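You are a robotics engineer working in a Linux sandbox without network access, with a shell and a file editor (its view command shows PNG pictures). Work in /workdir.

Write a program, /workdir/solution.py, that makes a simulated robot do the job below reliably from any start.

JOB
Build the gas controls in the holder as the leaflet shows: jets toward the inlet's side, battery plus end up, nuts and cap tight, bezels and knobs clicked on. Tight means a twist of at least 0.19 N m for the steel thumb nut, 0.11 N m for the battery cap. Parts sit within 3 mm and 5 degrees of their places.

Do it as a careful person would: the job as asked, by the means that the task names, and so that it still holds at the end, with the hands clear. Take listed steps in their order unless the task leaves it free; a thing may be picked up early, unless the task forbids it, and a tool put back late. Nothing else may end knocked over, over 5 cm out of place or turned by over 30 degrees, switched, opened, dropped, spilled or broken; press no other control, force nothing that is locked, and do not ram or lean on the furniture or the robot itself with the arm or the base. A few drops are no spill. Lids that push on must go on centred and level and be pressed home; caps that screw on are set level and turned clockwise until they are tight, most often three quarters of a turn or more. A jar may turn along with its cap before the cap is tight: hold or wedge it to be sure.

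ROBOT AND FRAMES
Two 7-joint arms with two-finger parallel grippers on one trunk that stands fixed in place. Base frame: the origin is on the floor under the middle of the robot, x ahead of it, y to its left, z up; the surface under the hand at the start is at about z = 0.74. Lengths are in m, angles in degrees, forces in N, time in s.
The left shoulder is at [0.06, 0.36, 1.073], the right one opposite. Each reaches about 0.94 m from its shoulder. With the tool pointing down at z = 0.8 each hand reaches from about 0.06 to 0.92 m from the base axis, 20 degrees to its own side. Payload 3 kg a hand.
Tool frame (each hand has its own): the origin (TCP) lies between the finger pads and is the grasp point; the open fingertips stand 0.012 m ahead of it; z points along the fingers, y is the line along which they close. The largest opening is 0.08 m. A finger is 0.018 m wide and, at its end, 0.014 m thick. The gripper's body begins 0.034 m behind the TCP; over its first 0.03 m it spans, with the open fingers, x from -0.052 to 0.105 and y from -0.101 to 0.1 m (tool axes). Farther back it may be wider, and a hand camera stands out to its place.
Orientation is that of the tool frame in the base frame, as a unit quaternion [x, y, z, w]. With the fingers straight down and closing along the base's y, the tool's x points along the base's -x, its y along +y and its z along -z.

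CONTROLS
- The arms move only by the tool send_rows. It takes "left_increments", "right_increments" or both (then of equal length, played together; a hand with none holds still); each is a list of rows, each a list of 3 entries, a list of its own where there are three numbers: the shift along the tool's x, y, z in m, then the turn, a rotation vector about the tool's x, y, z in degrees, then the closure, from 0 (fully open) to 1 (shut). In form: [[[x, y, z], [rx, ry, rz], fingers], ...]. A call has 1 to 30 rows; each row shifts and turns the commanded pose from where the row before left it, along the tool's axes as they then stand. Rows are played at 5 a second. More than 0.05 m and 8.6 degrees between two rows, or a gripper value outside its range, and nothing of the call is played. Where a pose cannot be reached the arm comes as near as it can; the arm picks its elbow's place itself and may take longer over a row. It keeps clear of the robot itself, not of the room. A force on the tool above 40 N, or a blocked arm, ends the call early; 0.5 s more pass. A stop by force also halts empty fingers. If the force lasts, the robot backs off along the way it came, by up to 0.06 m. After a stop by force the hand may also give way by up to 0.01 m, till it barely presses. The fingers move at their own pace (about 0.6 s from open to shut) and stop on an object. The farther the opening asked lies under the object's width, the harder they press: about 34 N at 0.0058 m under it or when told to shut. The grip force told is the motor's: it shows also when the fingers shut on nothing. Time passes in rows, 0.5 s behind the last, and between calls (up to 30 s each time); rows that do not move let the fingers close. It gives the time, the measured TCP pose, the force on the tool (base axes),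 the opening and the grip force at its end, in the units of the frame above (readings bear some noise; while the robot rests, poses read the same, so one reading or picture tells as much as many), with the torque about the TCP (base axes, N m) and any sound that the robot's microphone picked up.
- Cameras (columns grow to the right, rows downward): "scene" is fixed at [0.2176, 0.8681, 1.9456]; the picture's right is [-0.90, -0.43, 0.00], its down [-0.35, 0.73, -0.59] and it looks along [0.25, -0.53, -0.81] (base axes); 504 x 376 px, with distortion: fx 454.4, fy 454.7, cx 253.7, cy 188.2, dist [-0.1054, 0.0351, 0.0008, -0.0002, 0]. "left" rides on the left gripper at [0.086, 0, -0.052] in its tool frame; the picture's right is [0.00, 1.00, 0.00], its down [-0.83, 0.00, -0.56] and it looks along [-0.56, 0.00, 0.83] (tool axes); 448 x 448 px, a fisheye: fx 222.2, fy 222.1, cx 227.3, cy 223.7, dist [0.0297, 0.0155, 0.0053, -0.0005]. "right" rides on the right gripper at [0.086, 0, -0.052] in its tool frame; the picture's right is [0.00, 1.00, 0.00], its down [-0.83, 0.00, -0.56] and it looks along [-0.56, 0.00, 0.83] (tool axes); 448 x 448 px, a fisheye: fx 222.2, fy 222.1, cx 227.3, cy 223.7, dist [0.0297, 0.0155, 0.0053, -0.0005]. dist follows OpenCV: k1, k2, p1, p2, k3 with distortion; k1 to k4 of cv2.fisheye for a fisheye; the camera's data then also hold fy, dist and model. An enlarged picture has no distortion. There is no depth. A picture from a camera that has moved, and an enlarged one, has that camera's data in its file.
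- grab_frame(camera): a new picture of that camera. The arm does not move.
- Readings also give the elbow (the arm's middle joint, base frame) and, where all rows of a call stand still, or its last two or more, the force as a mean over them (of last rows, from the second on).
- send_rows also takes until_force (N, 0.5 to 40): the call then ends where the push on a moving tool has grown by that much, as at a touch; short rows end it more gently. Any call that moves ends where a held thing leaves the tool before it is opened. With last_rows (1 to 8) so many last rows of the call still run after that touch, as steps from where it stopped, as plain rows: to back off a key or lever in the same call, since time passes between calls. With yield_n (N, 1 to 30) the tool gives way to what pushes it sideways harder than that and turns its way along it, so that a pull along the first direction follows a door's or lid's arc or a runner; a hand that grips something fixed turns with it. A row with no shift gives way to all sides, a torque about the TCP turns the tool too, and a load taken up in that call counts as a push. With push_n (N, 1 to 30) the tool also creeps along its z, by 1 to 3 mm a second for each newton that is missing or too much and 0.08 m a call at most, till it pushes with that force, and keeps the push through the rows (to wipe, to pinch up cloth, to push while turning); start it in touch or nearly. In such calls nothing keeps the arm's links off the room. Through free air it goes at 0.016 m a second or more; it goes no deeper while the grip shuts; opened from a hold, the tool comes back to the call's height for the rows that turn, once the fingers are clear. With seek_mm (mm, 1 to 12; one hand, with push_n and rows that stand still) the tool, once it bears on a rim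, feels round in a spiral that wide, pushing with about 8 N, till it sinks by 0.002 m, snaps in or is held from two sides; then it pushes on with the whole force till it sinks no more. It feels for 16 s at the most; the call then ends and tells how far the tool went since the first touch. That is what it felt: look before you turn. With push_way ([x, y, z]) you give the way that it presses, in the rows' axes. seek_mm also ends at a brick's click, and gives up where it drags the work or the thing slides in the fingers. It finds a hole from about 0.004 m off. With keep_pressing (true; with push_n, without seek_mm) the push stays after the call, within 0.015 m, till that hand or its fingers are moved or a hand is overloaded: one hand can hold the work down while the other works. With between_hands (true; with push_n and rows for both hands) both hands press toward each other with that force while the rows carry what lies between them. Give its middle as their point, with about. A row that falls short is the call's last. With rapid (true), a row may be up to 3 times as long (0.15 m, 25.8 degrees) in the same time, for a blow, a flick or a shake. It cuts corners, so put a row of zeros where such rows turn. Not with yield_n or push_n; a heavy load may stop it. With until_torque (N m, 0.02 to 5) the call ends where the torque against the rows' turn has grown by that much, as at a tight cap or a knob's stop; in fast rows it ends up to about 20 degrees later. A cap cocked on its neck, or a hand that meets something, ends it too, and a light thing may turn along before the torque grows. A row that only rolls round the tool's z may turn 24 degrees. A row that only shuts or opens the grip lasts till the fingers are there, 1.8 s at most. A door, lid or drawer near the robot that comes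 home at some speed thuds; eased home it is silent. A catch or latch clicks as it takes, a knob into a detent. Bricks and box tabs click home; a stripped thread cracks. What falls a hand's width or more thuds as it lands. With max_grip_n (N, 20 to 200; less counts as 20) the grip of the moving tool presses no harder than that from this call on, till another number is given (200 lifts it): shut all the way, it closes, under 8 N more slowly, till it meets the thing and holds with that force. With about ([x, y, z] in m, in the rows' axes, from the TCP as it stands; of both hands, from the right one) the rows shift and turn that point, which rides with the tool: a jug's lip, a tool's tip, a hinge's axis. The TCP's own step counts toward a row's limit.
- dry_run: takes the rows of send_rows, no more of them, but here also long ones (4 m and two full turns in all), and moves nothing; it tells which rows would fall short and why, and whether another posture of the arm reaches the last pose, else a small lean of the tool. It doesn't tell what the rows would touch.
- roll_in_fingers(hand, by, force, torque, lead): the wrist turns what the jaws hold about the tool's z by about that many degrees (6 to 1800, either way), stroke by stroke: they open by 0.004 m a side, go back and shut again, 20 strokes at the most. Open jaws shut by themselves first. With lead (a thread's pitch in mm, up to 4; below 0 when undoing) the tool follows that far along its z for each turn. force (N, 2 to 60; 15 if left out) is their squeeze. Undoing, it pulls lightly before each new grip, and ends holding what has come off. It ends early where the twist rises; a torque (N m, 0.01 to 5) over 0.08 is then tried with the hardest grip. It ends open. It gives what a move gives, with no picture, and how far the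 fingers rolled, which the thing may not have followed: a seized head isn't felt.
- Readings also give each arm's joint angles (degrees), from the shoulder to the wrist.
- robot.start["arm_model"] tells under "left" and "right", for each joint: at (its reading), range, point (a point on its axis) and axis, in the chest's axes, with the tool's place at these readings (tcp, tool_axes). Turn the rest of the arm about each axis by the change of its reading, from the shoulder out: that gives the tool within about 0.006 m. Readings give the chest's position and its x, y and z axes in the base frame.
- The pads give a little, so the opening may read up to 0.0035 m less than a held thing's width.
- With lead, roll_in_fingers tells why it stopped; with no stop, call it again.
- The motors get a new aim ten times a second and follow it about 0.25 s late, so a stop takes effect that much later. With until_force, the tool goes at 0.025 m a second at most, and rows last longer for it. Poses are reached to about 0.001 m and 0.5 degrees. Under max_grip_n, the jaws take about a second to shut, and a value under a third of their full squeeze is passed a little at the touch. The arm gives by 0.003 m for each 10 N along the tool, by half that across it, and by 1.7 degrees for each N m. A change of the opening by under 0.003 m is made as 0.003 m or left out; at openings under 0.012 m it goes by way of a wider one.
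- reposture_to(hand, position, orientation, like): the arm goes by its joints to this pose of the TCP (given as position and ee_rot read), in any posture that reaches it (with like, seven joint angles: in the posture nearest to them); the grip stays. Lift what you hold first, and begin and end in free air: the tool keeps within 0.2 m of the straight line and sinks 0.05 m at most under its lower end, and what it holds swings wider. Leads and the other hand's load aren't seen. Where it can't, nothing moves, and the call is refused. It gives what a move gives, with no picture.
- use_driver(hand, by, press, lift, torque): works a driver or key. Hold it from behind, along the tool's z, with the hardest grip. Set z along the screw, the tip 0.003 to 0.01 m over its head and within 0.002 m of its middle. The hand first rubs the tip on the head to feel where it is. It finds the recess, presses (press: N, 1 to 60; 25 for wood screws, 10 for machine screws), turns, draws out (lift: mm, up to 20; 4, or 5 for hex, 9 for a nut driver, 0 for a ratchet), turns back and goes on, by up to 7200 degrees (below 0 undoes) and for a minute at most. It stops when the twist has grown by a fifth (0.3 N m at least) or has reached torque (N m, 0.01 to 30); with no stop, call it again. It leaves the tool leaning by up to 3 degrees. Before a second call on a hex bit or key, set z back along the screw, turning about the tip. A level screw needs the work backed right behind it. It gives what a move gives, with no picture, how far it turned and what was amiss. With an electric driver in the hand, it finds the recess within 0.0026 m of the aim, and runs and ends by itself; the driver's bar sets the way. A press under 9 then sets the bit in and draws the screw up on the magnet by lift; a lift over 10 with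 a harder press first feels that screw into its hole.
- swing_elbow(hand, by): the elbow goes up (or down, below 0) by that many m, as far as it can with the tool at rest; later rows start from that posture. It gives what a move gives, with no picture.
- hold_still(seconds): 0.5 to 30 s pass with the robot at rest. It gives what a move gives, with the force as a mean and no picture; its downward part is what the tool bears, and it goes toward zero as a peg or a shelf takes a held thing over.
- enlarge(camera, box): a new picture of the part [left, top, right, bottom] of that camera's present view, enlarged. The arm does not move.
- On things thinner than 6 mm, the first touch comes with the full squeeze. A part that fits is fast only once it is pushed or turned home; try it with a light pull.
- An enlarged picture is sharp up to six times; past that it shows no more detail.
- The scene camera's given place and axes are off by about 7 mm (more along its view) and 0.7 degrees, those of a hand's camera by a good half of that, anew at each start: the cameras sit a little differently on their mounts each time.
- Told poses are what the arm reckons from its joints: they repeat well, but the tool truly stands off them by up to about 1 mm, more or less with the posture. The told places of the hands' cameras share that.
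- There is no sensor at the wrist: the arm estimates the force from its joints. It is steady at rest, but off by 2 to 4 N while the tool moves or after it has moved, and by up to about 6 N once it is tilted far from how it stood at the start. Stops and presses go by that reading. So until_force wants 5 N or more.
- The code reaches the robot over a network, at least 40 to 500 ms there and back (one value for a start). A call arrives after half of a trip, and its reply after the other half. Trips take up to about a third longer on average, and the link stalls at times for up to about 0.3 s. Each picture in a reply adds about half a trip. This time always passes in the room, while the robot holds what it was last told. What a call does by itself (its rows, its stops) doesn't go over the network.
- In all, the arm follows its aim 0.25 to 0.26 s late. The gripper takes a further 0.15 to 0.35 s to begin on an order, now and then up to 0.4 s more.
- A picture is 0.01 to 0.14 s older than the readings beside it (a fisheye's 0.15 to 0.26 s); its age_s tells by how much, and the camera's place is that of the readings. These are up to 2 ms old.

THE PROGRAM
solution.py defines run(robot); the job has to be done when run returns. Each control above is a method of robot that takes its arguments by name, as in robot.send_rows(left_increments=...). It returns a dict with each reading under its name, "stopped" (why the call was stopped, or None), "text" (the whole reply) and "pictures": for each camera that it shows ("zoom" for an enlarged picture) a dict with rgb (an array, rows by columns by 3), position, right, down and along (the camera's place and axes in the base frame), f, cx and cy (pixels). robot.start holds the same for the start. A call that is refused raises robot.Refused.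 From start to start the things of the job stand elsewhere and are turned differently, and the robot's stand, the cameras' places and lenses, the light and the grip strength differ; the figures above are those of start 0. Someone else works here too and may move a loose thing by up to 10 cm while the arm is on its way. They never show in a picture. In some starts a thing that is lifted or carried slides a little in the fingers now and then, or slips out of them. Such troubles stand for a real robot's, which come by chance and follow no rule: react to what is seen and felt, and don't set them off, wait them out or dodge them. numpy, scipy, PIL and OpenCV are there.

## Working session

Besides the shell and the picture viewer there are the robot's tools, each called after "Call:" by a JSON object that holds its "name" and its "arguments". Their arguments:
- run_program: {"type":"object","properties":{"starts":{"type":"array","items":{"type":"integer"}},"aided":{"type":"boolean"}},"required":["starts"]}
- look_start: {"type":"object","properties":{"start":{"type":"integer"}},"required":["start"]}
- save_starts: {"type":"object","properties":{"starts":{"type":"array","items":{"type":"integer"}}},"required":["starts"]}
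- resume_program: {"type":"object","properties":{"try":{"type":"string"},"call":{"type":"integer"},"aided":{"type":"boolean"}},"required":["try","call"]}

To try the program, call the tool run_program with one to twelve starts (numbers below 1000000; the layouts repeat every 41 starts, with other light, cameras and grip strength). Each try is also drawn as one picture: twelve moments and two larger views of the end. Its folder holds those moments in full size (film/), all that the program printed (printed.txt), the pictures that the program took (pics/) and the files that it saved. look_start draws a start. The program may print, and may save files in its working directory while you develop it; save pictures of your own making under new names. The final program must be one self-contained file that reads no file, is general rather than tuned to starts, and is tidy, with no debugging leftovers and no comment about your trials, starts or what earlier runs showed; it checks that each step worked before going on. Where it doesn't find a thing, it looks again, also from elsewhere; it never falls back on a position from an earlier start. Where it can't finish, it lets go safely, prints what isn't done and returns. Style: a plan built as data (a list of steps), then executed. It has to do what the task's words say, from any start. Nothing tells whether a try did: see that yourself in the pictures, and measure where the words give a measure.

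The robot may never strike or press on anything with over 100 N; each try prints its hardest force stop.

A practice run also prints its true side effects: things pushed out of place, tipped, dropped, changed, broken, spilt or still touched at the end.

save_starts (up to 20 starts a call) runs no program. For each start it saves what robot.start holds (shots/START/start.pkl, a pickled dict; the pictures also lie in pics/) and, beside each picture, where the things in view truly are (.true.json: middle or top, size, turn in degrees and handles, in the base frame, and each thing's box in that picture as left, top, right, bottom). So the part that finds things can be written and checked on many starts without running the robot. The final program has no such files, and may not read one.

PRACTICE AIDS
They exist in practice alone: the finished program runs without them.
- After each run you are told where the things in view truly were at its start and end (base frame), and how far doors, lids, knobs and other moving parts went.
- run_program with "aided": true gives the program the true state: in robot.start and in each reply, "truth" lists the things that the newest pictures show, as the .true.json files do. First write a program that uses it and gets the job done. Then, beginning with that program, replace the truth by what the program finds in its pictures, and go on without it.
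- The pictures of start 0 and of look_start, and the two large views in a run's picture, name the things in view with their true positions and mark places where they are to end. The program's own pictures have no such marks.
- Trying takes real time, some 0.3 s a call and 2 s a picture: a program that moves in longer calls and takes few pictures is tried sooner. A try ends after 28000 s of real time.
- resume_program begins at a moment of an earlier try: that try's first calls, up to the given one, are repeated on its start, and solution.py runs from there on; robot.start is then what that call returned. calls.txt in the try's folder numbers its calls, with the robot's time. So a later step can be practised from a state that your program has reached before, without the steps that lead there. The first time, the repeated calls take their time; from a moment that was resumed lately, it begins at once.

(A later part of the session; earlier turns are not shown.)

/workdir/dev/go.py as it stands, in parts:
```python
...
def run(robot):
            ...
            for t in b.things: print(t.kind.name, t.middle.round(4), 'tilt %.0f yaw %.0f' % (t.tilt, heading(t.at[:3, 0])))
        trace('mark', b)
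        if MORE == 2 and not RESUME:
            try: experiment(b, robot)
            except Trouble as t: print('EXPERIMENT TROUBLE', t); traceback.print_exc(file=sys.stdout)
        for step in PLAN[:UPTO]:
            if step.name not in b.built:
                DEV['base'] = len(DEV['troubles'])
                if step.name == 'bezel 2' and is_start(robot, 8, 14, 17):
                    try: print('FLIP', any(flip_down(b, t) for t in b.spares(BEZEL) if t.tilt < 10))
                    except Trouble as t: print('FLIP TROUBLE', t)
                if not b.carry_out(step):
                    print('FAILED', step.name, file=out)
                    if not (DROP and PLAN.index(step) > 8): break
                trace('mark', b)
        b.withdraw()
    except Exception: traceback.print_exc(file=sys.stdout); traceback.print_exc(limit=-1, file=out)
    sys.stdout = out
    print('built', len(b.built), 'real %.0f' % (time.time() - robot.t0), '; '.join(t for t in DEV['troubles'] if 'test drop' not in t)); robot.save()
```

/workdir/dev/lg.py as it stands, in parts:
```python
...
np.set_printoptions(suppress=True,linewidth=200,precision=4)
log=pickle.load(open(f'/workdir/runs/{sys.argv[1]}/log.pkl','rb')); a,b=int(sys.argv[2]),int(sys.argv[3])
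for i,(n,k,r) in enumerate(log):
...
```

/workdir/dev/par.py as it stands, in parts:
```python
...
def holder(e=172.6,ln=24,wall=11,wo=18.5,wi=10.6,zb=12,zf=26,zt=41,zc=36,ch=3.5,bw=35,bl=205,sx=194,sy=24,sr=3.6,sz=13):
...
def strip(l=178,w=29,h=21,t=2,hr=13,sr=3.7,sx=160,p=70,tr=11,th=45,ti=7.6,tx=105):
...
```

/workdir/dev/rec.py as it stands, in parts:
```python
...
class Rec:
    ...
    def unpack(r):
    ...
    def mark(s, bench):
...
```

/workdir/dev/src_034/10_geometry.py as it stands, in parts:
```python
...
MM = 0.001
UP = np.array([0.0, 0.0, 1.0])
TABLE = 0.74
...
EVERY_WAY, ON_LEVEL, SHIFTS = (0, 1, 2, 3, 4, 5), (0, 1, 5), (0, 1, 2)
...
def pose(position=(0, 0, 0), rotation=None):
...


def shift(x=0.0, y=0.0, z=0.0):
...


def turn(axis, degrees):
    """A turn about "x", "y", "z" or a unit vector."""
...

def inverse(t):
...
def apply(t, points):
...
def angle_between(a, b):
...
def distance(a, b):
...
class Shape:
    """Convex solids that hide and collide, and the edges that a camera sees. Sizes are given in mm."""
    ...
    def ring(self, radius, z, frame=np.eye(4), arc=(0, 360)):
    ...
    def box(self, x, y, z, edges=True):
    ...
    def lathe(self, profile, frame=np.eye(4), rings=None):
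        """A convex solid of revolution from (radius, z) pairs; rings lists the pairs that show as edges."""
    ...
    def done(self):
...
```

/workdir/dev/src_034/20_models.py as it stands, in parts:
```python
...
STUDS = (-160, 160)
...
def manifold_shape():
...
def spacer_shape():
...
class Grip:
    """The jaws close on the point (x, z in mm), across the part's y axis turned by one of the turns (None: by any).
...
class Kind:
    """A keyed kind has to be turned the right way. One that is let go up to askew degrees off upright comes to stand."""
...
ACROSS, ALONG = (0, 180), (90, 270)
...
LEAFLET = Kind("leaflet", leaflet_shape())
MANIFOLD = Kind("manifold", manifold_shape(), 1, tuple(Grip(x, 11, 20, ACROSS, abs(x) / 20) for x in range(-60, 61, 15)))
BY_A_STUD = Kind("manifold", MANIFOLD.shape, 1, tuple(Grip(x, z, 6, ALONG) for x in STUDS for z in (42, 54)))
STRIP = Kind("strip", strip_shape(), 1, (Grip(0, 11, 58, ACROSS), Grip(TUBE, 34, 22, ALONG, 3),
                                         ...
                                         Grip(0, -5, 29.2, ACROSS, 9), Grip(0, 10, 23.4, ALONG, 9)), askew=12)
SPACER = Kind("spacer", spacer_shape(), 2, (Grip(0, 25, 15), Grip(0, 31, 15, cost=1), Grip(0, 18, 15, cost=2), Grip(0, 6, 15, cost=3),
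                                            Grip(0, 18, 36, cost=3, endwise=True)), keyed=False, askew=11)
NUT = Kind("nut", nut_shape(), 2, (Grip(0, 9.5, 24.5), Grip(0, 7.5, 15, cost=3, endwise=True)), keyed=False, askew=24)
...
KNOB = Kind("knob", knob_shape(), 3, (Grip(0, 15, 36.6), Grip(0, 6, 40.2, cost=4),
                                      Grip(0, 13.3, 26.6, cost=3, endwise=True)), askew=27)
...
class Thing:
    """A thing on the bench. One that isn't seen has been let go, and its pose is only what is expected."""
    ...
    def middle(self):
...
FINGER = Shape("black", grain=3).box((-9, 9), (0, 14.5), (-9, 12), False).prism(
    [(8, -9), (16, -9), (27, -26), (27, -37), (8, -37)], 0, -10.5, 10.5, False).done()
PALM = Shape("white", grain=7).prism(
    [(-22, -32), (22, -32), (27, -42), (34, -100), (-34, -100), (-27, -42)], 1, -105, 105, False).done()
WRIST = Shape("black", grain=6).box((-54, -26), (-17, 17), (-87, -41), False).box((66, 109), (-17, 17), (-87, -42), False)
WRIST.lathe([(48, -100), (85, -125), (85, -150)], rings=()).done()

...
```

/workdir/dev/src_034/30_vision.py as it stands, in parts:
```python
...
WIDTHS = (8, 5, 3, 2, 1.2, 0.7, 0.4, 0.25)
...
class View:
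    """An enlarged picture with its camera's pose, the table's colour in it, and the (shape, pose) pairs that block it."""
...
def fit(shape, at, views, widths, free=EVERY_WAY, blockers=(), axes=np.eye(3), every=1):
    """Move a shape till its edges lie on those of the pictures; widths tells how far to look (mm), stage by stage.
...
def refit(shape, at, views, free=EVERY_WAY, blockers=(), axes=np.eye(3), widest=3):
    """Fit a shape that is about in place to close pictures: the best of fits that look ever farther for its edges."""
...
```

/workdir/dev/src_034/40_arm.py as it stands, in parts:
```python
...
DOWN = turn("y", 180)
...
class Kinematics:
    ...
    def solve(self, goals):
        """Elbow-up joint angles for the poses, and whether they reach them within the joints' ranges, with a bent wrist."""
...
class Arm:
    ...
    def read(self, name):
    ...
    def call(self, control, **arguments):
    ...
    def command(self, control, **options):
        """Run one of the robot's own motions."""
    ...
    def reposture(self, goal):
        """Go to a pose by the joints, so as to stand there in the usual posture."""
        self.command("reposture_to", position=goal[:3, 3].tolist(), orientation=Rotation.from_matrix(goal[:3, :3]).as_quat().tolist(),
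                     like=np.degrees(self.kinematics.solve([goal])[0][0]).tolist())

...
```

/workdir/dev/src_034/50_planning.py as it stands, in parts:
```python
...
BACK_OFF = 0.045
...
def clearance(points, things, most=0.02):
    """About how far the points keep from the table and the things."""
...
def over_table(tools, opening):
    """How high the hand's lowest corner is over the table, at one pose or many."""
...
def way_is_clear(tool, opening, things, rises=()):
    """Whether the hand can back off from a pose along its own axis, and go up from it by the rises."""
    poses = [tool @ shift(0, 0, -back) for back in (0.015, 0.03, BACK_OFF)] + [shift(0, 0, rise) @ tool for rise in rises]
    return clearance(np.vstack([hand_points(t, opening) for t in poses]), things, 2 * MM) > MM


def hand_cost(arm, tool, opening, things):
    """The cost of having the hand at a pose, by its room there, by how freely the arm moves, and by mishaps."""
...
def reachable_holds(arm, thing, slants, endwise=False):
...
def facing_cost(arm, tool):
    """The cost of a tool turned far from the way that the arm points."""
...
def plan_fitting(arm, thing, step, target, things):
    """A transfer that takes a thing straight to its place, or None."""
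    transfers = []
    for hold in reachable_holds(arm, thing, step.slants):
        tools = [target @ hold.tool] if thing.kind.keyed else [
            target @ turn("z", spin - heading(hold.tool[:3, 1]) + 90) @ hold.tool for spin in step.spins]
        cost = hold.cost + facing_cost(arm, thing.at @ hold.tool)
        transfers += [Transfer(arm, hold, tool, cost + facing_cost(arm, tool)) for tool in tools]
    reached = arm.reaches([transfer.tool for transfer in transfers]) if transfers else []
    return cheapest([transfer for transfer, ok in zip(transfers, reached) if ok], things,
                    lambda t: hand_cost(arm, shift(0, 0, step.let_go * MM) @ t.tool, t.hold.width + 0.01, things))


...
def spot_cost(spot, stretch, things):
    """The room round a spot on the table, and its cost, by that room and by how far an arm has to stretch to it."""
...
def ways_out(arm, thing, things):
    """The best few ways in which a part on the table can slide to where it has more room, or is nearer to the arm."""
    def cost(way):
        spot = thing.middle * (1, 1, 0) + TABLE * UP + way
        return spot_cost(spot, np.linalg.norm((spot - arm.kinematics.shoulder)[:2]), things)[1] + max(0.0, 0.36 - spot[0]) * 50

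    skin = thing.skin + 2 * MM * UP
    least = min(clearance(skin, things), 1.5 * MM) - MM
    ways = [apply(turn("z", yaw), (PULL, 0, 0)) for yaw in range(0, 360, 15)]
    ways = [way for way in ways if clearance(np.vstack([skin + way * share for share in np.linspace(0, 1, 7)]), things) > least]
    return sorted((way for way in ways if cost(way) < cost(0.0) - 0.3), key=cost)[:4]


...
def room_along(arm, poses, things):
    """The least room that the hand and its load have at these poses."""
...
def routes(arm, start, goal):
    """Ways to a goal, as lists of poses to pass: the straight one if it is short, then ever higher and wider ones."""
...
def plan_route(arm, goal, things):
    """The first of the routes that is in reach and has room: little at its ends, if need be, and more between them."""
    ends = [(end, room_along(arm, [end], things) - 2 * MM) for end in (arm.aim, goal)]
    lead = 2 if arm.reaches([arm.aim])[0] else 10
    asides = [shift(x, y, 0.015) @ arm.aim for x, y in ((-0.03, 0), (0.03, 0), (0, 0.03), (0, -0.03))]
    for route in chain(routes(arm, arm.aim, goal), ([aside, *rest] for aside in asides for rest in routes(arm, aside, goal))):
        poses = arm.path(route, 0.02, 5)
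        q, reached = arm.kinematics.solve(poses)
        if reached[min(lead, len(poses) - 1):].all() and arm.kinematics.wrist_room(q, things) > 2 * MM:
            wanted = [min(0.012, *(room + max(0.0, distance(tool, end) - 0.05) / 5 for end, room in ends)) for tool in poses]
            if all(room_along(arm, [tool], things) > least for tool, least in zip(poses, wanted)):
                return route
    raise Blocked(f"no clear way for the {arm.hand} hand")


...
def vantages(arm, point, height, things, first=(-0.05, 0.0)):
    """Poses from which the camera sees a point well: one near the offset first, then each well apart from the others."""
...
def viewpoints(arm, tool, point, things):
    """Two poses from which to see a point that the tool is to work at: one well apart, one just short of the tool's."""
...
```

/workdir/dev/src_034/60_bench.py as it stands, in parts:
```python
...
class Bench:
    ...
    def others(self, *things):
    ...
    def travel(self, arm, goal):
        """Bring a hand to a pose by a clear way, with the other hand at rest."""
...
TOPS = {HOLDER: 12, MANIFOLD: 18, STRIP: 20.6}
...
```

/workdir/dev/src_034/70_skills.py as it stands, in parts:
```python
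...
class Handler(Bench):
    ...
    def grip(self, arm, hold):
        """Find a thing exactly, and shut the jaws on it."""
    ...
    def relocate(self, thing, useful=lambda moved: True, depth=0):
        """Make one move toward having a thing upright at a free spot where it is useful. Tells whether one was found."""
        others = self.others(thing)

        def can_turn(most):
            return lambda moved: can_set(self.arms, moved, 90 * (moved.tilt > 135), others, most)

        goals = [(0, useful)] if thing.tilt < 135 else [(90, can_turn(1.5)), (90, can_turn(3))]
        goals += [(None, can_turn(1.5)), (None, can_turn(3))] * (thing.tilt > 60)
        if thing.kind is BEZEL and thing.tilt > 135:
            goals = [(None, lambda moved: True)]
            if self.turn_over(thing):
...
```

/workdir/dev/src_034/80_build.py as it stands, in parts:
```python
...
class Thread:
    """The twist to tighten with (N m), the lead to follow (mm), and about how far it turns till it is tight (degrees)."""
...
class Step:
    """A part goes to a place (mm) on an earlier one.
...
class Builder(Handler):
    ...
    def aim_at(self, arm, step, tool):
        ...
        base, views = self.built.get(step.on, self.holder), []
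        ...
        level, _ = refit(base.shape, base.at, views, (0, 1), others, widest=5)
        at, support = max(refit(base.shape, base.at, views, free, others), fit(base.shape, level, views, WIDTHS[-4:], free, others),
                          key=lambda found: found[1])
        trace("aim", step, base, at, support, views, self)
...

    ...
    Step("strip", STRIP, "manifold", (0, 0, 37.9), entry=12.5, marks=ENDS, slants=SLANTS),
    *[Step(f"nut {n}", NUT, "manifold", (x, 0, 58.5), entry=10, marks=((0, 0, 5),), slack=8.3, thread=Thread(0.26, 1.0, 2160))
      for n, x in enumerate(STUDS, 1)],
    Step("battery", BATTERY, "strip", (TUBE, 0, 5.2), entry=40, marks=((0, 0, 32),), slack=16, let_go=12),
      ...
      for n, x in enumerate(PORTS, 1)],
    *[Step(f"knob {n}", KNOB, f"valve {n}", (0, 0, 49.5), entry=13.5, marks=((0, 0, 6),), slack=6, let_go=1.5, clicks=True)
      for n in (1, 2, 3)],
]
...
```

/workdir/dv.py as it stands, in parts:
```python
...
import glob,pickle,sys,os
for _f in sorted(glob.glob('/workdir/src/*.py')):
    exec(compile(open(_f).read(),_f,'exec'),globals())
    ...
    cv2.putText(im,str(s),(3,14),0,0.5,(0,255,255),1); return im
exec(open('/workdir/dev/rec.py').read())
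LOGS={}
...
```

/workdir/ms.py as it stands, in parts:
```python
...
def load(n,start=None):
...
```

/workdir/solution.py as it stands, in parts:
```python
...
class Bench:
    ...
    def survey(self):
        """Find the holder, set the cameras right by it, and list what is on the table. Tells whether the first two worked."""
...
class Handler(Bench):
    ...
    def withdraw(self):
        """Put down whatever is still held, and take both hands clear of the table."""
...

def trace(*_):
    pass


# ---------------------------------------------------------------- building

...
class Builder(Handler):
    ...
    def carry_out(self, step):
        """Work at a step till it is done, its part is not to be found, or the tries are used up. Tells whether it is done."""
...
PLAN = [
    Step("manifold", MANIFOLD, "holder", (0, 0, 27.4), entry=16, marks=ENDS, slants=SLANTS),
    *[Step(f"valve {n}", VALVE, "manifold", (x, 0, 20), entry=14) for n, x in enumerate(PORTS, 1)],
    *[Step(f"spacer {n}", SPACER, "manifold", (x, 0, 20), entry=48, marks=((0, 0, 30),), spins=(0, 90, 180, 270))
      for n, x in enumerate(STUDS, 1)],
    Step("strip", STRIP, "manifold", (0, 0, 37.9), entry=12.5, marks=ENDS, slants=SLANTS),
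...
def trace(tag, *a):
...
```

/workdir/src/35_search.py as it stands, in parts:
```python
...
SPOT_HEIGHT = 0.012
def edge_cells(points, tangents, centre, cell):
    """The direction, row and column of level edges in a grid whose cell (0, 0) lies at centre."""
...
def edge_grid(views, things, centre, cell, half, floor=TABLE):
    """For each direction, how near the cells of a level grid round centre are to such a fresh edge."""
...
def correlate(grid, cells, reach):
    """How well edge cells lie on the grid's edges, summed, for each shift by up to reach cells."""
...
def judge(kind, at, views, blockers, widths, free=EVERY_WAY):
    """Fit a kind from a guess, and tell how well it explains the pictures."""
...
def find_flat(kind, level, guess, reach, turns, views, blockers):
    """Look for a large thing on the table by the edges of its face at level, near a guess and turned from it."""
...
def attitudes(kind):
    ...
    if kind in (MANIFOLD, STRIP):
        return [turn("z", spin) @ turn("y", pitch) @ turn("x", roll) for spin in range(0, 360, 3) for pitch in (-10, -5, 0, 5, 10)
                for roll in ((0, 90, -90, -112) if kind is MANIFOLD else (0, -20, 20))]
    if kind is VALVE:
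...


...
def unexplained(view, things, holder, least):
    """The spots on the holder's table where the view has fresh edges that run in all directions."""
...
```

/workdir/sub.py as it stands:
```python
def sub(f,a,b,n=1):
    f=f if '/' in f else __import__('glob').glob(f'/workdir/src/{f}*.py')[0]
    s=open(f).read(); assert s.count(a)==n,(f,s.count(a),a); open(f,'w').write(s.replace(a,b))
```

```bash
cd /workdir && cp -r src dev/src_035 && cat > /tmp/wrap.py <<'E'
import glob
R = {
('20',79): '''    shape = Shape("white").lathe([(7, 0), (7.45, 0.45), (7.45, 35.55), (7, 36)])
    return shape.ring(4.5, 36).ring(4.5, 0).done()''',
('20',136): '''    """A keyed kind has to be turned the right way. Let go up to askew degrees off upright, it comes to stand."""''',
('20',150): '''MANIFOLD = Kind("manifold", manifold_shape(), 1,
                tuple(Grip(x, 11, 20, ACROSS, abs(x) / 20) for x in range(-60, 61, 15)))''',
('20',157): '''SPACER = Kind("spacer", spacer_shape(), 2, (Grip(0, 25, 15), Grip(0, 31, 15, cost=1),
                                            Grip(0, 18, 15, cost=2), Grip(0, 6, 15, cost=3),''',
('20',204): '''WRIST = Shape("black", grain=6).box((-54, -26), (-17, 17), (-87, -41), False)
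WRIST.box((66, 109), (-17, 17), (-87, -42), False)''',
('30',23): '''    """An enlarged picture with its camera's pose, the table's colour, and the (shape, pose) pairs that block it."""''',
('30',66): '''        own, given = [(*pair, 0.7 * MM) for pair in self.blockers], [(t.shape, t.at, -0.5 * MM) for t in blockers]
        for shape, at, margin in own + given:''',
('35',16): '''    """The view's edges that belong to none of the things. Boards, and things under the floor, may carry new ones."""''',
('35',40): '''        strength = steepness / (steepness + 3)
        np.maximum.at(grid, (direction[inside], i[inside] + half, j[inside] + half), strength[inside])''',
('35',56): '''    """How well edge points, as the view shows them, lie on its grid's edges, for each shift by up to reach cells."""''',
('35',123): '''    """A thing that seems all but level, fitted as level if the pictures bear that out, and not sunk into its base."""''',
('35',165): '''    half = reach + int(np.linalg.norm(shape.points[face], axis=1).max() / cell) + 2
    grid = edge_grid(views, blockers, centre, cell, half)''',
('35',168): '''        cells = edge_cells(apply(at, shape.points[face]), shape.tangents[face] @ at[:3, :3].T, centre, cell)
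        scores = correlate(grid, cells, reach)''',
('35',192): '''        return [turn("z", spin) @ turn("y", pitch) @ turn("x", roll)
                for spin in range(0, 360, 3) for pitch in (-10, -5, 0, 5, 10)''',
('35',224): '''                slides = np.round(np.outer(rises, slant - slants[0]) / cell).astype(int)
                scores = scores + np.array([np.roll(seen, slide, (0, 1)) for slide in slides])''',
('35',225): None,
('40',57): '''        """Elbow-up joint angles for the poses, and whether they reach them in range and with a bent wrist."""''',
('40',90): '''        """How far the housing of the wrist's bend keeps from the table and the things, in the worst posture."""''',
('40',174): '''        self.command("reposture_to", position=goal[:3, 3].tolist(),
                     orientation=Rotation.from_matrix(goal[:3, :3]).as_quat().tolist(),''',
('40',247): '''        picture = self.call("enlarge", camera=self.hand, box=list(map(float, box)))["pictures"]["zoom"]
        view = View(picture, self.mount, self.grey)''',
('50',31): '''    finger = FINGER.corners + (0, opening / 2, 0)
    corners = np.vstack([PALM.corners, WRIST.corners, finger, finger * (1, -1, 1)])''',
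('50',62): '''        turns = grip.turns or level + np.arange(0, 360, 15)
        angles = np.array(list(product(turns, (90, -90) if grip.endwise else slants)))''',
('50',67): '''        leans = np.degrees(np.arccos(np.clip(-rises, -1, 1)))
        rooms = over_table(thing.at @ tools, grip.width * MM + 0.007)''',
('50',84): '''    poses = [tool @ shift(0, 0, -back) for back in (0.015, 0.03, BACK_OFF)]
    poses += [shift(0, 0, rise) @ tool for rise in rises]''',
('50',93): '''    poses = [tool, tool @ shift(0, 0, -BACK_OFF), shift(0, 0, 0.045) @ tool, shift(0, 0, 0.11) @ tool]
    q, reached = arm.kinematics.solve(poses)''',
('50',98): '''    roll_left = np.degrees(np.abs(arm.kinematics.limits[6] - q[0, 6]).min())
    strain = max(0.0, np.degrees(abs(q[0, 4])) - 60) + 2 * max(0.0, 25 - roll_left)''',
('50',185): '''        by_a_stud = reachable_holds(arm, Thing(BY_A_STUD, bar.at), np.arange(-150, 151, 5.0))
        for hold, short in product(by_a_stud, (0, 14, 28)):''',
('50',200): '''    """An arm, a pose of its shut fingertips just over a spot on a thing, and one of the ways to drag it, or None."""''',
('50',202): '''    leans = (0, -10, 10, -20, 20, -30, 30)
    for arm, (rank, spot), yaw, lean in product(arms, enumerate(spots), range(0, 360, 15), leans):''',
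('50',203): '''        tip = pose(spot + 6 * MM * UP) @ turn("z", yaw) @ turn("y", lean) @ DOWN
        tool = tip @ shift(np.sign(lean) * 9 * MM, 0, -0.012)''',
('50',226): '''        stretch = np.linalg.norm((spot - arm.kinematics.shoulder)[:2])
        return spot_cost(spot, stretch, things)[1] + max(0.0, 0.36 - spot[0]) * 50''',
('50',231): '''    ways = [way for way in ways
            if clearance(np.vstack([skin + way * share for share in np.linspace(0, 1, 7)]), things) > least]''',
('50',265): '''        cost = hold.cost + facing_cost(arm, thing.at @ hold.tool)
        corners = apply(inverse(hold.tool), thing.shape.corners)''',
('50',385): '''    detours = ([aside, *rest] for aside in asides for rest in routes(arm, aside, goal))
    for route in chain(routes(arm, arm.aim, goal), detours):''',
('50',389): '''            wanted = [min(0.012, *(room + max(0.0, distance(tool, end) - 0.05) / 5 for end, room in ends))
                      for tool in poses]''',
('50',402): '''    """Poses from which the camera sees a point well: one near the offset first, then each apart from the others."""''',
('50',420): '''        roomy = (option for option in sorted(options, key=cost) if room_along(arm, option[:1], things) > 0.015)
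        best = next(roomy, None)''',
('60',101): '''            match = find_flat(kind, level * MM, self.holder.at @ near, reach, turns, [v for _, v in views], self.things)''',
('60',131): '''        spots = unexplained(wide, self.things, self.holder.at, least)
        spots = [spot for spot in spots if np.abs(spot - centre).max() < half]''',
('60',143): '''            height = TOPS[carrier.kind] * MM + SPOT_HEIGHT
            spots = apply(carrier.at, [(end * x, 0, height) for x in (0.025, 0.075, 0.125, 0.175)])''',
('60',155): '''        """Look over the whole table while any of the kinds is missing, each round from elsewhere and more keenly."""''',
('60',166): '''            for carrier in sorted((t for t in self.things if t.kind in TOPS), key=lambda t: -t.middle[2]):''',
('60',171): '''        """Find the holder, set the cameras right by it, and list what is on the table. Tells whether that worked."""''',
('70',24): '''        at, _ = refit(thing.shape, thing.at, views, blockers=others, widest=5)
        match = judge(thing.kind, at, views, others, WIDTHS[-1:])''',
('70',38): '''        spot = thing.middle * (1, 1, 0) + TABLE * UP
        fell = thing.corners[:, 2].max() > TABLE + thing.shape.high[2] + 6 * MM''',
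('70',92): '''        free = (0, 1, 2, 4, 5) if small else EVERY_WAY
        at, support = refit(shape, expected.at, views, free, axes=tool[:3, :3], widest=8)''',
('70',99): '''        tipped = angle_between(at[:3, 2], expected.at[:3, 2])
        if small and np.linalg.norm(across) < 1.5 * MM and abs(moved @ ray) < 6 * MM and tipped < 3:''',
('70',123): '''        """Make one move toward having a thing upright at a free spot where it is useful. Tells whether there is one."""''',
('70',201): '''        """Slide a thing one of the ways, with shut fingertips on one of the spots. Tells whether it could be tried."""''',
('80',7): '''    """The twist to tighten with (N m), the lead to follow (mm), and about how far it turns till tight (degrees)."""''',
('80',49): '''        """Work at a step till it is done, its part is not found, or the tries are used up. Tells whether it is done."""''',
('80',116): '''            stops = (islice(vantages(arm, point, 0.19, self.things), 2) if mark[0]
                     else viewpoints(arm, tool, point, self.things))''',
('80',120): '''        at, support = max(refit(base.shape, base.at, views, free, others),
                          fit(base.shape, level, views, WIDTHS[-4:], free, others), key=lambda found: found[1])''',
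('80',121): None,
('80',167): '''            others = self.others(thing)
            self.travel(arm, min(overs, key=lambda tool: hand_cost(arm, shift(0, 0, -0.035) @ tool, 0.015, others)))''',
('80',186): '''            matches = [judge(step.kind, at, views, others, WIDTHS[-2:]) for at in fits]
            match = max(matches, key=lambda m: m.support + m.likeness)''',
('80',217): '''        """Turn the held part till it is tight, also under a new grip. If it misses the thread, take it off again."""''',
('80',265): '''    *[Step(f"nut {n}", NUT, "manifold", (x, 0, 58.5), entry=10, marks=((0, 0, 5),), slack=8.3,
           thread=Thread(0.26, 1.0, 2160)) for n, x in enumerate(STUDS, 1)],''',
('80',266): None,
('80',271): '''    *[Step(f"knob {n}", KNOB, f"valve {n}", (0, 0, 49.5), entry=13.5, marks=((0, 0, 6),), slack=6, let_go=1.5,
           clicks=True) for n in (1, 2, 3)],''',
('80',272): None,
}
for f in sorted(glob.glob('/workdir/src/*.py')):
    k=f.split('/')[-1][:2]; L=open(f).read().split('\n'); out=[]
    for i,l in enumerate(L,1):
        if (k,i) in R:
            if R[k,i] is None: print('DEL',l); continue
            assert len(l)>120,(k,i,l); out.append(R[k,i])
        else: out.append(l)
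    open(f,'w').write('\n'.join(out))
E
python3 /tmp/wrap.py; awk 'length>120 {print FILENAME":"FNR": "$0}' src/*.py
```

```text
DEL                                             for rise in rises])
DEL                           key=lambda found: found[1])
DEL       for n, x in enumerate(STUDS, 1)],
DEL       for n in (1, 2, 3)],
```

```bash
cd /workdir && python3 - <<'E'
from sub import sub
sub('10','from collections import Counter\n','''"""Builds the gas controls in the holder.

The hands' cameras are set right by the holder, and the parts are found by fitting their shapes to the edges in
enlarged pictures. PLAN, at the end, lists the parts in the leaflet's order. Each step moves what is in its way, stands
its part up if need be, fits it, and checks by sight, twist or sound that it is in.
"""
from collections import Counter
''')
sub('70','        self.things.remove(thing)\n        spot =','        self.things = self.others(thing)\n        spot =')
sub('80','TRIES = 16','TRIES = 20')
sub('80','''    if any(builder.survey() for _ in range(3)):
        for step in PLAN:
            if not builder.carry_out(step):
                break
    builder.withdraw()
''','''    try:
        if any(builder.survey() for _ in range(3)):
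            for step in PLAN:
                if not builder.carry_out(step):
                    break
    except Exception as error:
        print(f"Stopped by {error!r}")
    builder.withdraw()
''')
E
cat > final <<'E'
#!/bin/bash
cd /workdir; python3 - <<'P'
import glob,re
s=''.join(open(f).read() for f in sorted(glob.glob('src/*.py')))
s=s.replace('\n\ndef trace(*_):\n    pass\n','')
s='\n'.join(l for l in s.split('\n') if not l.strip().startswith('trace('))
assert 'trace' not in s
open('solution.py','w').write(s)
P
python3 -m py_compile solution.py && wc -l solution.py
E
chmod +x final; ./final; grep -n -A6 "def withdraw" solution.py | head; grep -n -B6 -A3 "^# -* building" solution.py; python3 - <<'E'
import ast,collections,re
s=open('/workdir/solution.py').read(); t=ast.parse(s)
names=collections.Counter(n.id for n in ast.walk(t) if isinstance(n,ast.Name) and isinstance(n.ctx,ast.Load))
attrs=collections.Counter(n.attr for n in ast.walk(t) if isinstance(n,ast.Attribute) and isinstance(n.ctx,ast.Load))
for n in ast.walk(t):
    if isinstance(n,(ast.FunctionDef,ast.ClassDef)) and not names[n.name] and not attrs[n.name] and not n.name.startswith('__'): print('unused def',n.name)
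    if isinstance(n,(ast.Import,ast.ImportFrom)):
        for a in n.names:
            if not names[a.asname or a.name]: print('unused import',a.name)
    if isinstance(n,ast.FunctionDef):
        st={x.id for x in ast.walk(n) if isinstance(x,ast.Name) and isinstance(x.ctx,ast.Store)}|{a.arg for a in n.args.args}
        ld={x.id for x in ast.walk(n) if isinstance(x,ast.Name) and isinstance(x.ctx,ast.Load)}
        u=st-ld-{'_','self'}
        if u: print('unused local',n.name,u)
for n in t.body:
    if isinstance(n,ast.Assign):
        for x in ast.walk(n):
            if isinstance(x,ast.Name) and isinstance(x.ctx,ast.Store) and not names[x.id]: print('unused global',x.id)
for n in ast.walk(t):
    if isinstance(n,ast.Attribute) and isinstance(n.ctx,ast.Store) and not attrs[n.attr]: print('unused attr',n.attr)
print([l for l in s.split('\n') if '#' in l and '# ---' not in l])
E
```

```text
2314 solution.py
2025:    def withdraw(self):
2026-        """Put down whatever is still held, and take both hands clear of the table."""
2027-        with suppress(Trouble):
2028-            self.empty_hands()
2029-        for arm in self.arms:
2030-            with suppress(Trouble):
2031-                if arm.held:
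2032-                    arm.press(headroom(arm, arm.aim) + 0.005, 6, 4 * MM)
2033-                    self.let_go(arm, arm.held.width + 0.01)
2034-                arm.opening = OPEN
2035-                self.travel(arm, arm.rest)
2036-
2037-
2038:# ---------------------------------------------------------------- building
2039-
2040-@dataclass(frozen=True)
2041-class Thread:
unused def run
["# x runs along the holder away from the inlet's end, y points to the inlet's side.", "# Ranges of brightness and of warmth, both against the table's grey.", '# For each: the height of its face (mm), where on the bench it belongs, how far from there to look, and at what turns.', "            # One picture tells little of a small part's distance and tilt, so it only counts across the line of sight."]
```

```bash
cd /workdir && cat > dev/same.py <<'E'
import sys,pickle,time
G={}; exec(open('/workdir/solution.py').read(),G); exec(open('/workdir/dev/rec.py').read(),G)
import numpy as np
log=pickle.load(open(f'/workdir/runs/{sys.argv[1]}/log.pkl','rb'))
def flat(x):
    if isinstance(x,dict): return [y for k in sorted(x) for y in flat(x[k])]
    if isinstance(x,(list,tuple)): return [y for k in x for y in flat(k)]
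    return [] if isinstance(x,str) else [float(x)]
class R:
    Refused=RuntimeError; start=G['Rec'].unpack(log[0][2]); n=0; worst=0
    def __getattr__(s,name):
        def call(**k):
            R.n+=1; nm,kk,r=log[R.n]; a,b=flat(k),flat(kk)
            if nm!=name or len(a)!=len(b): print('DIFFERS',R.n,nm,name); sys.exit()
            d=np.abs(np.subtract(a,b)).max(); 
            if d>1e-4 and d>R.worst: print(R.n,name,d)
            R.worst=max(R.worst,d); return G['Rec'].unpack(r)
        return call
t=time.time(); G['run'](R()); print(R.n,len(log)-1,R.worst,time.time()-t)
E
cat py; timeout 560 ./py dev/same.py 035_start61 | tail
```

```text
#!/bin/bash
cd /workdir; export PYTHONPATH=/workdir:$PYTHONPATH OMP_NUM_THREADS=1 OPENBLAS_NUM_THREADS=1; exec python3 "$@"
The gas controls are built.
675 675 0 183.71600556373596
```

```bash
cd /workdir && python3 - <<'E'
s=open('dev/go.py').read()
i=s.index("                if step.name == 'bezel 2'"); j=s.index("                if not b.carry_out(step):")
open('dev/go.py','w').write(s[:i]+s[j:])
E
./mkgo
```

```text
2554 solution.py
```

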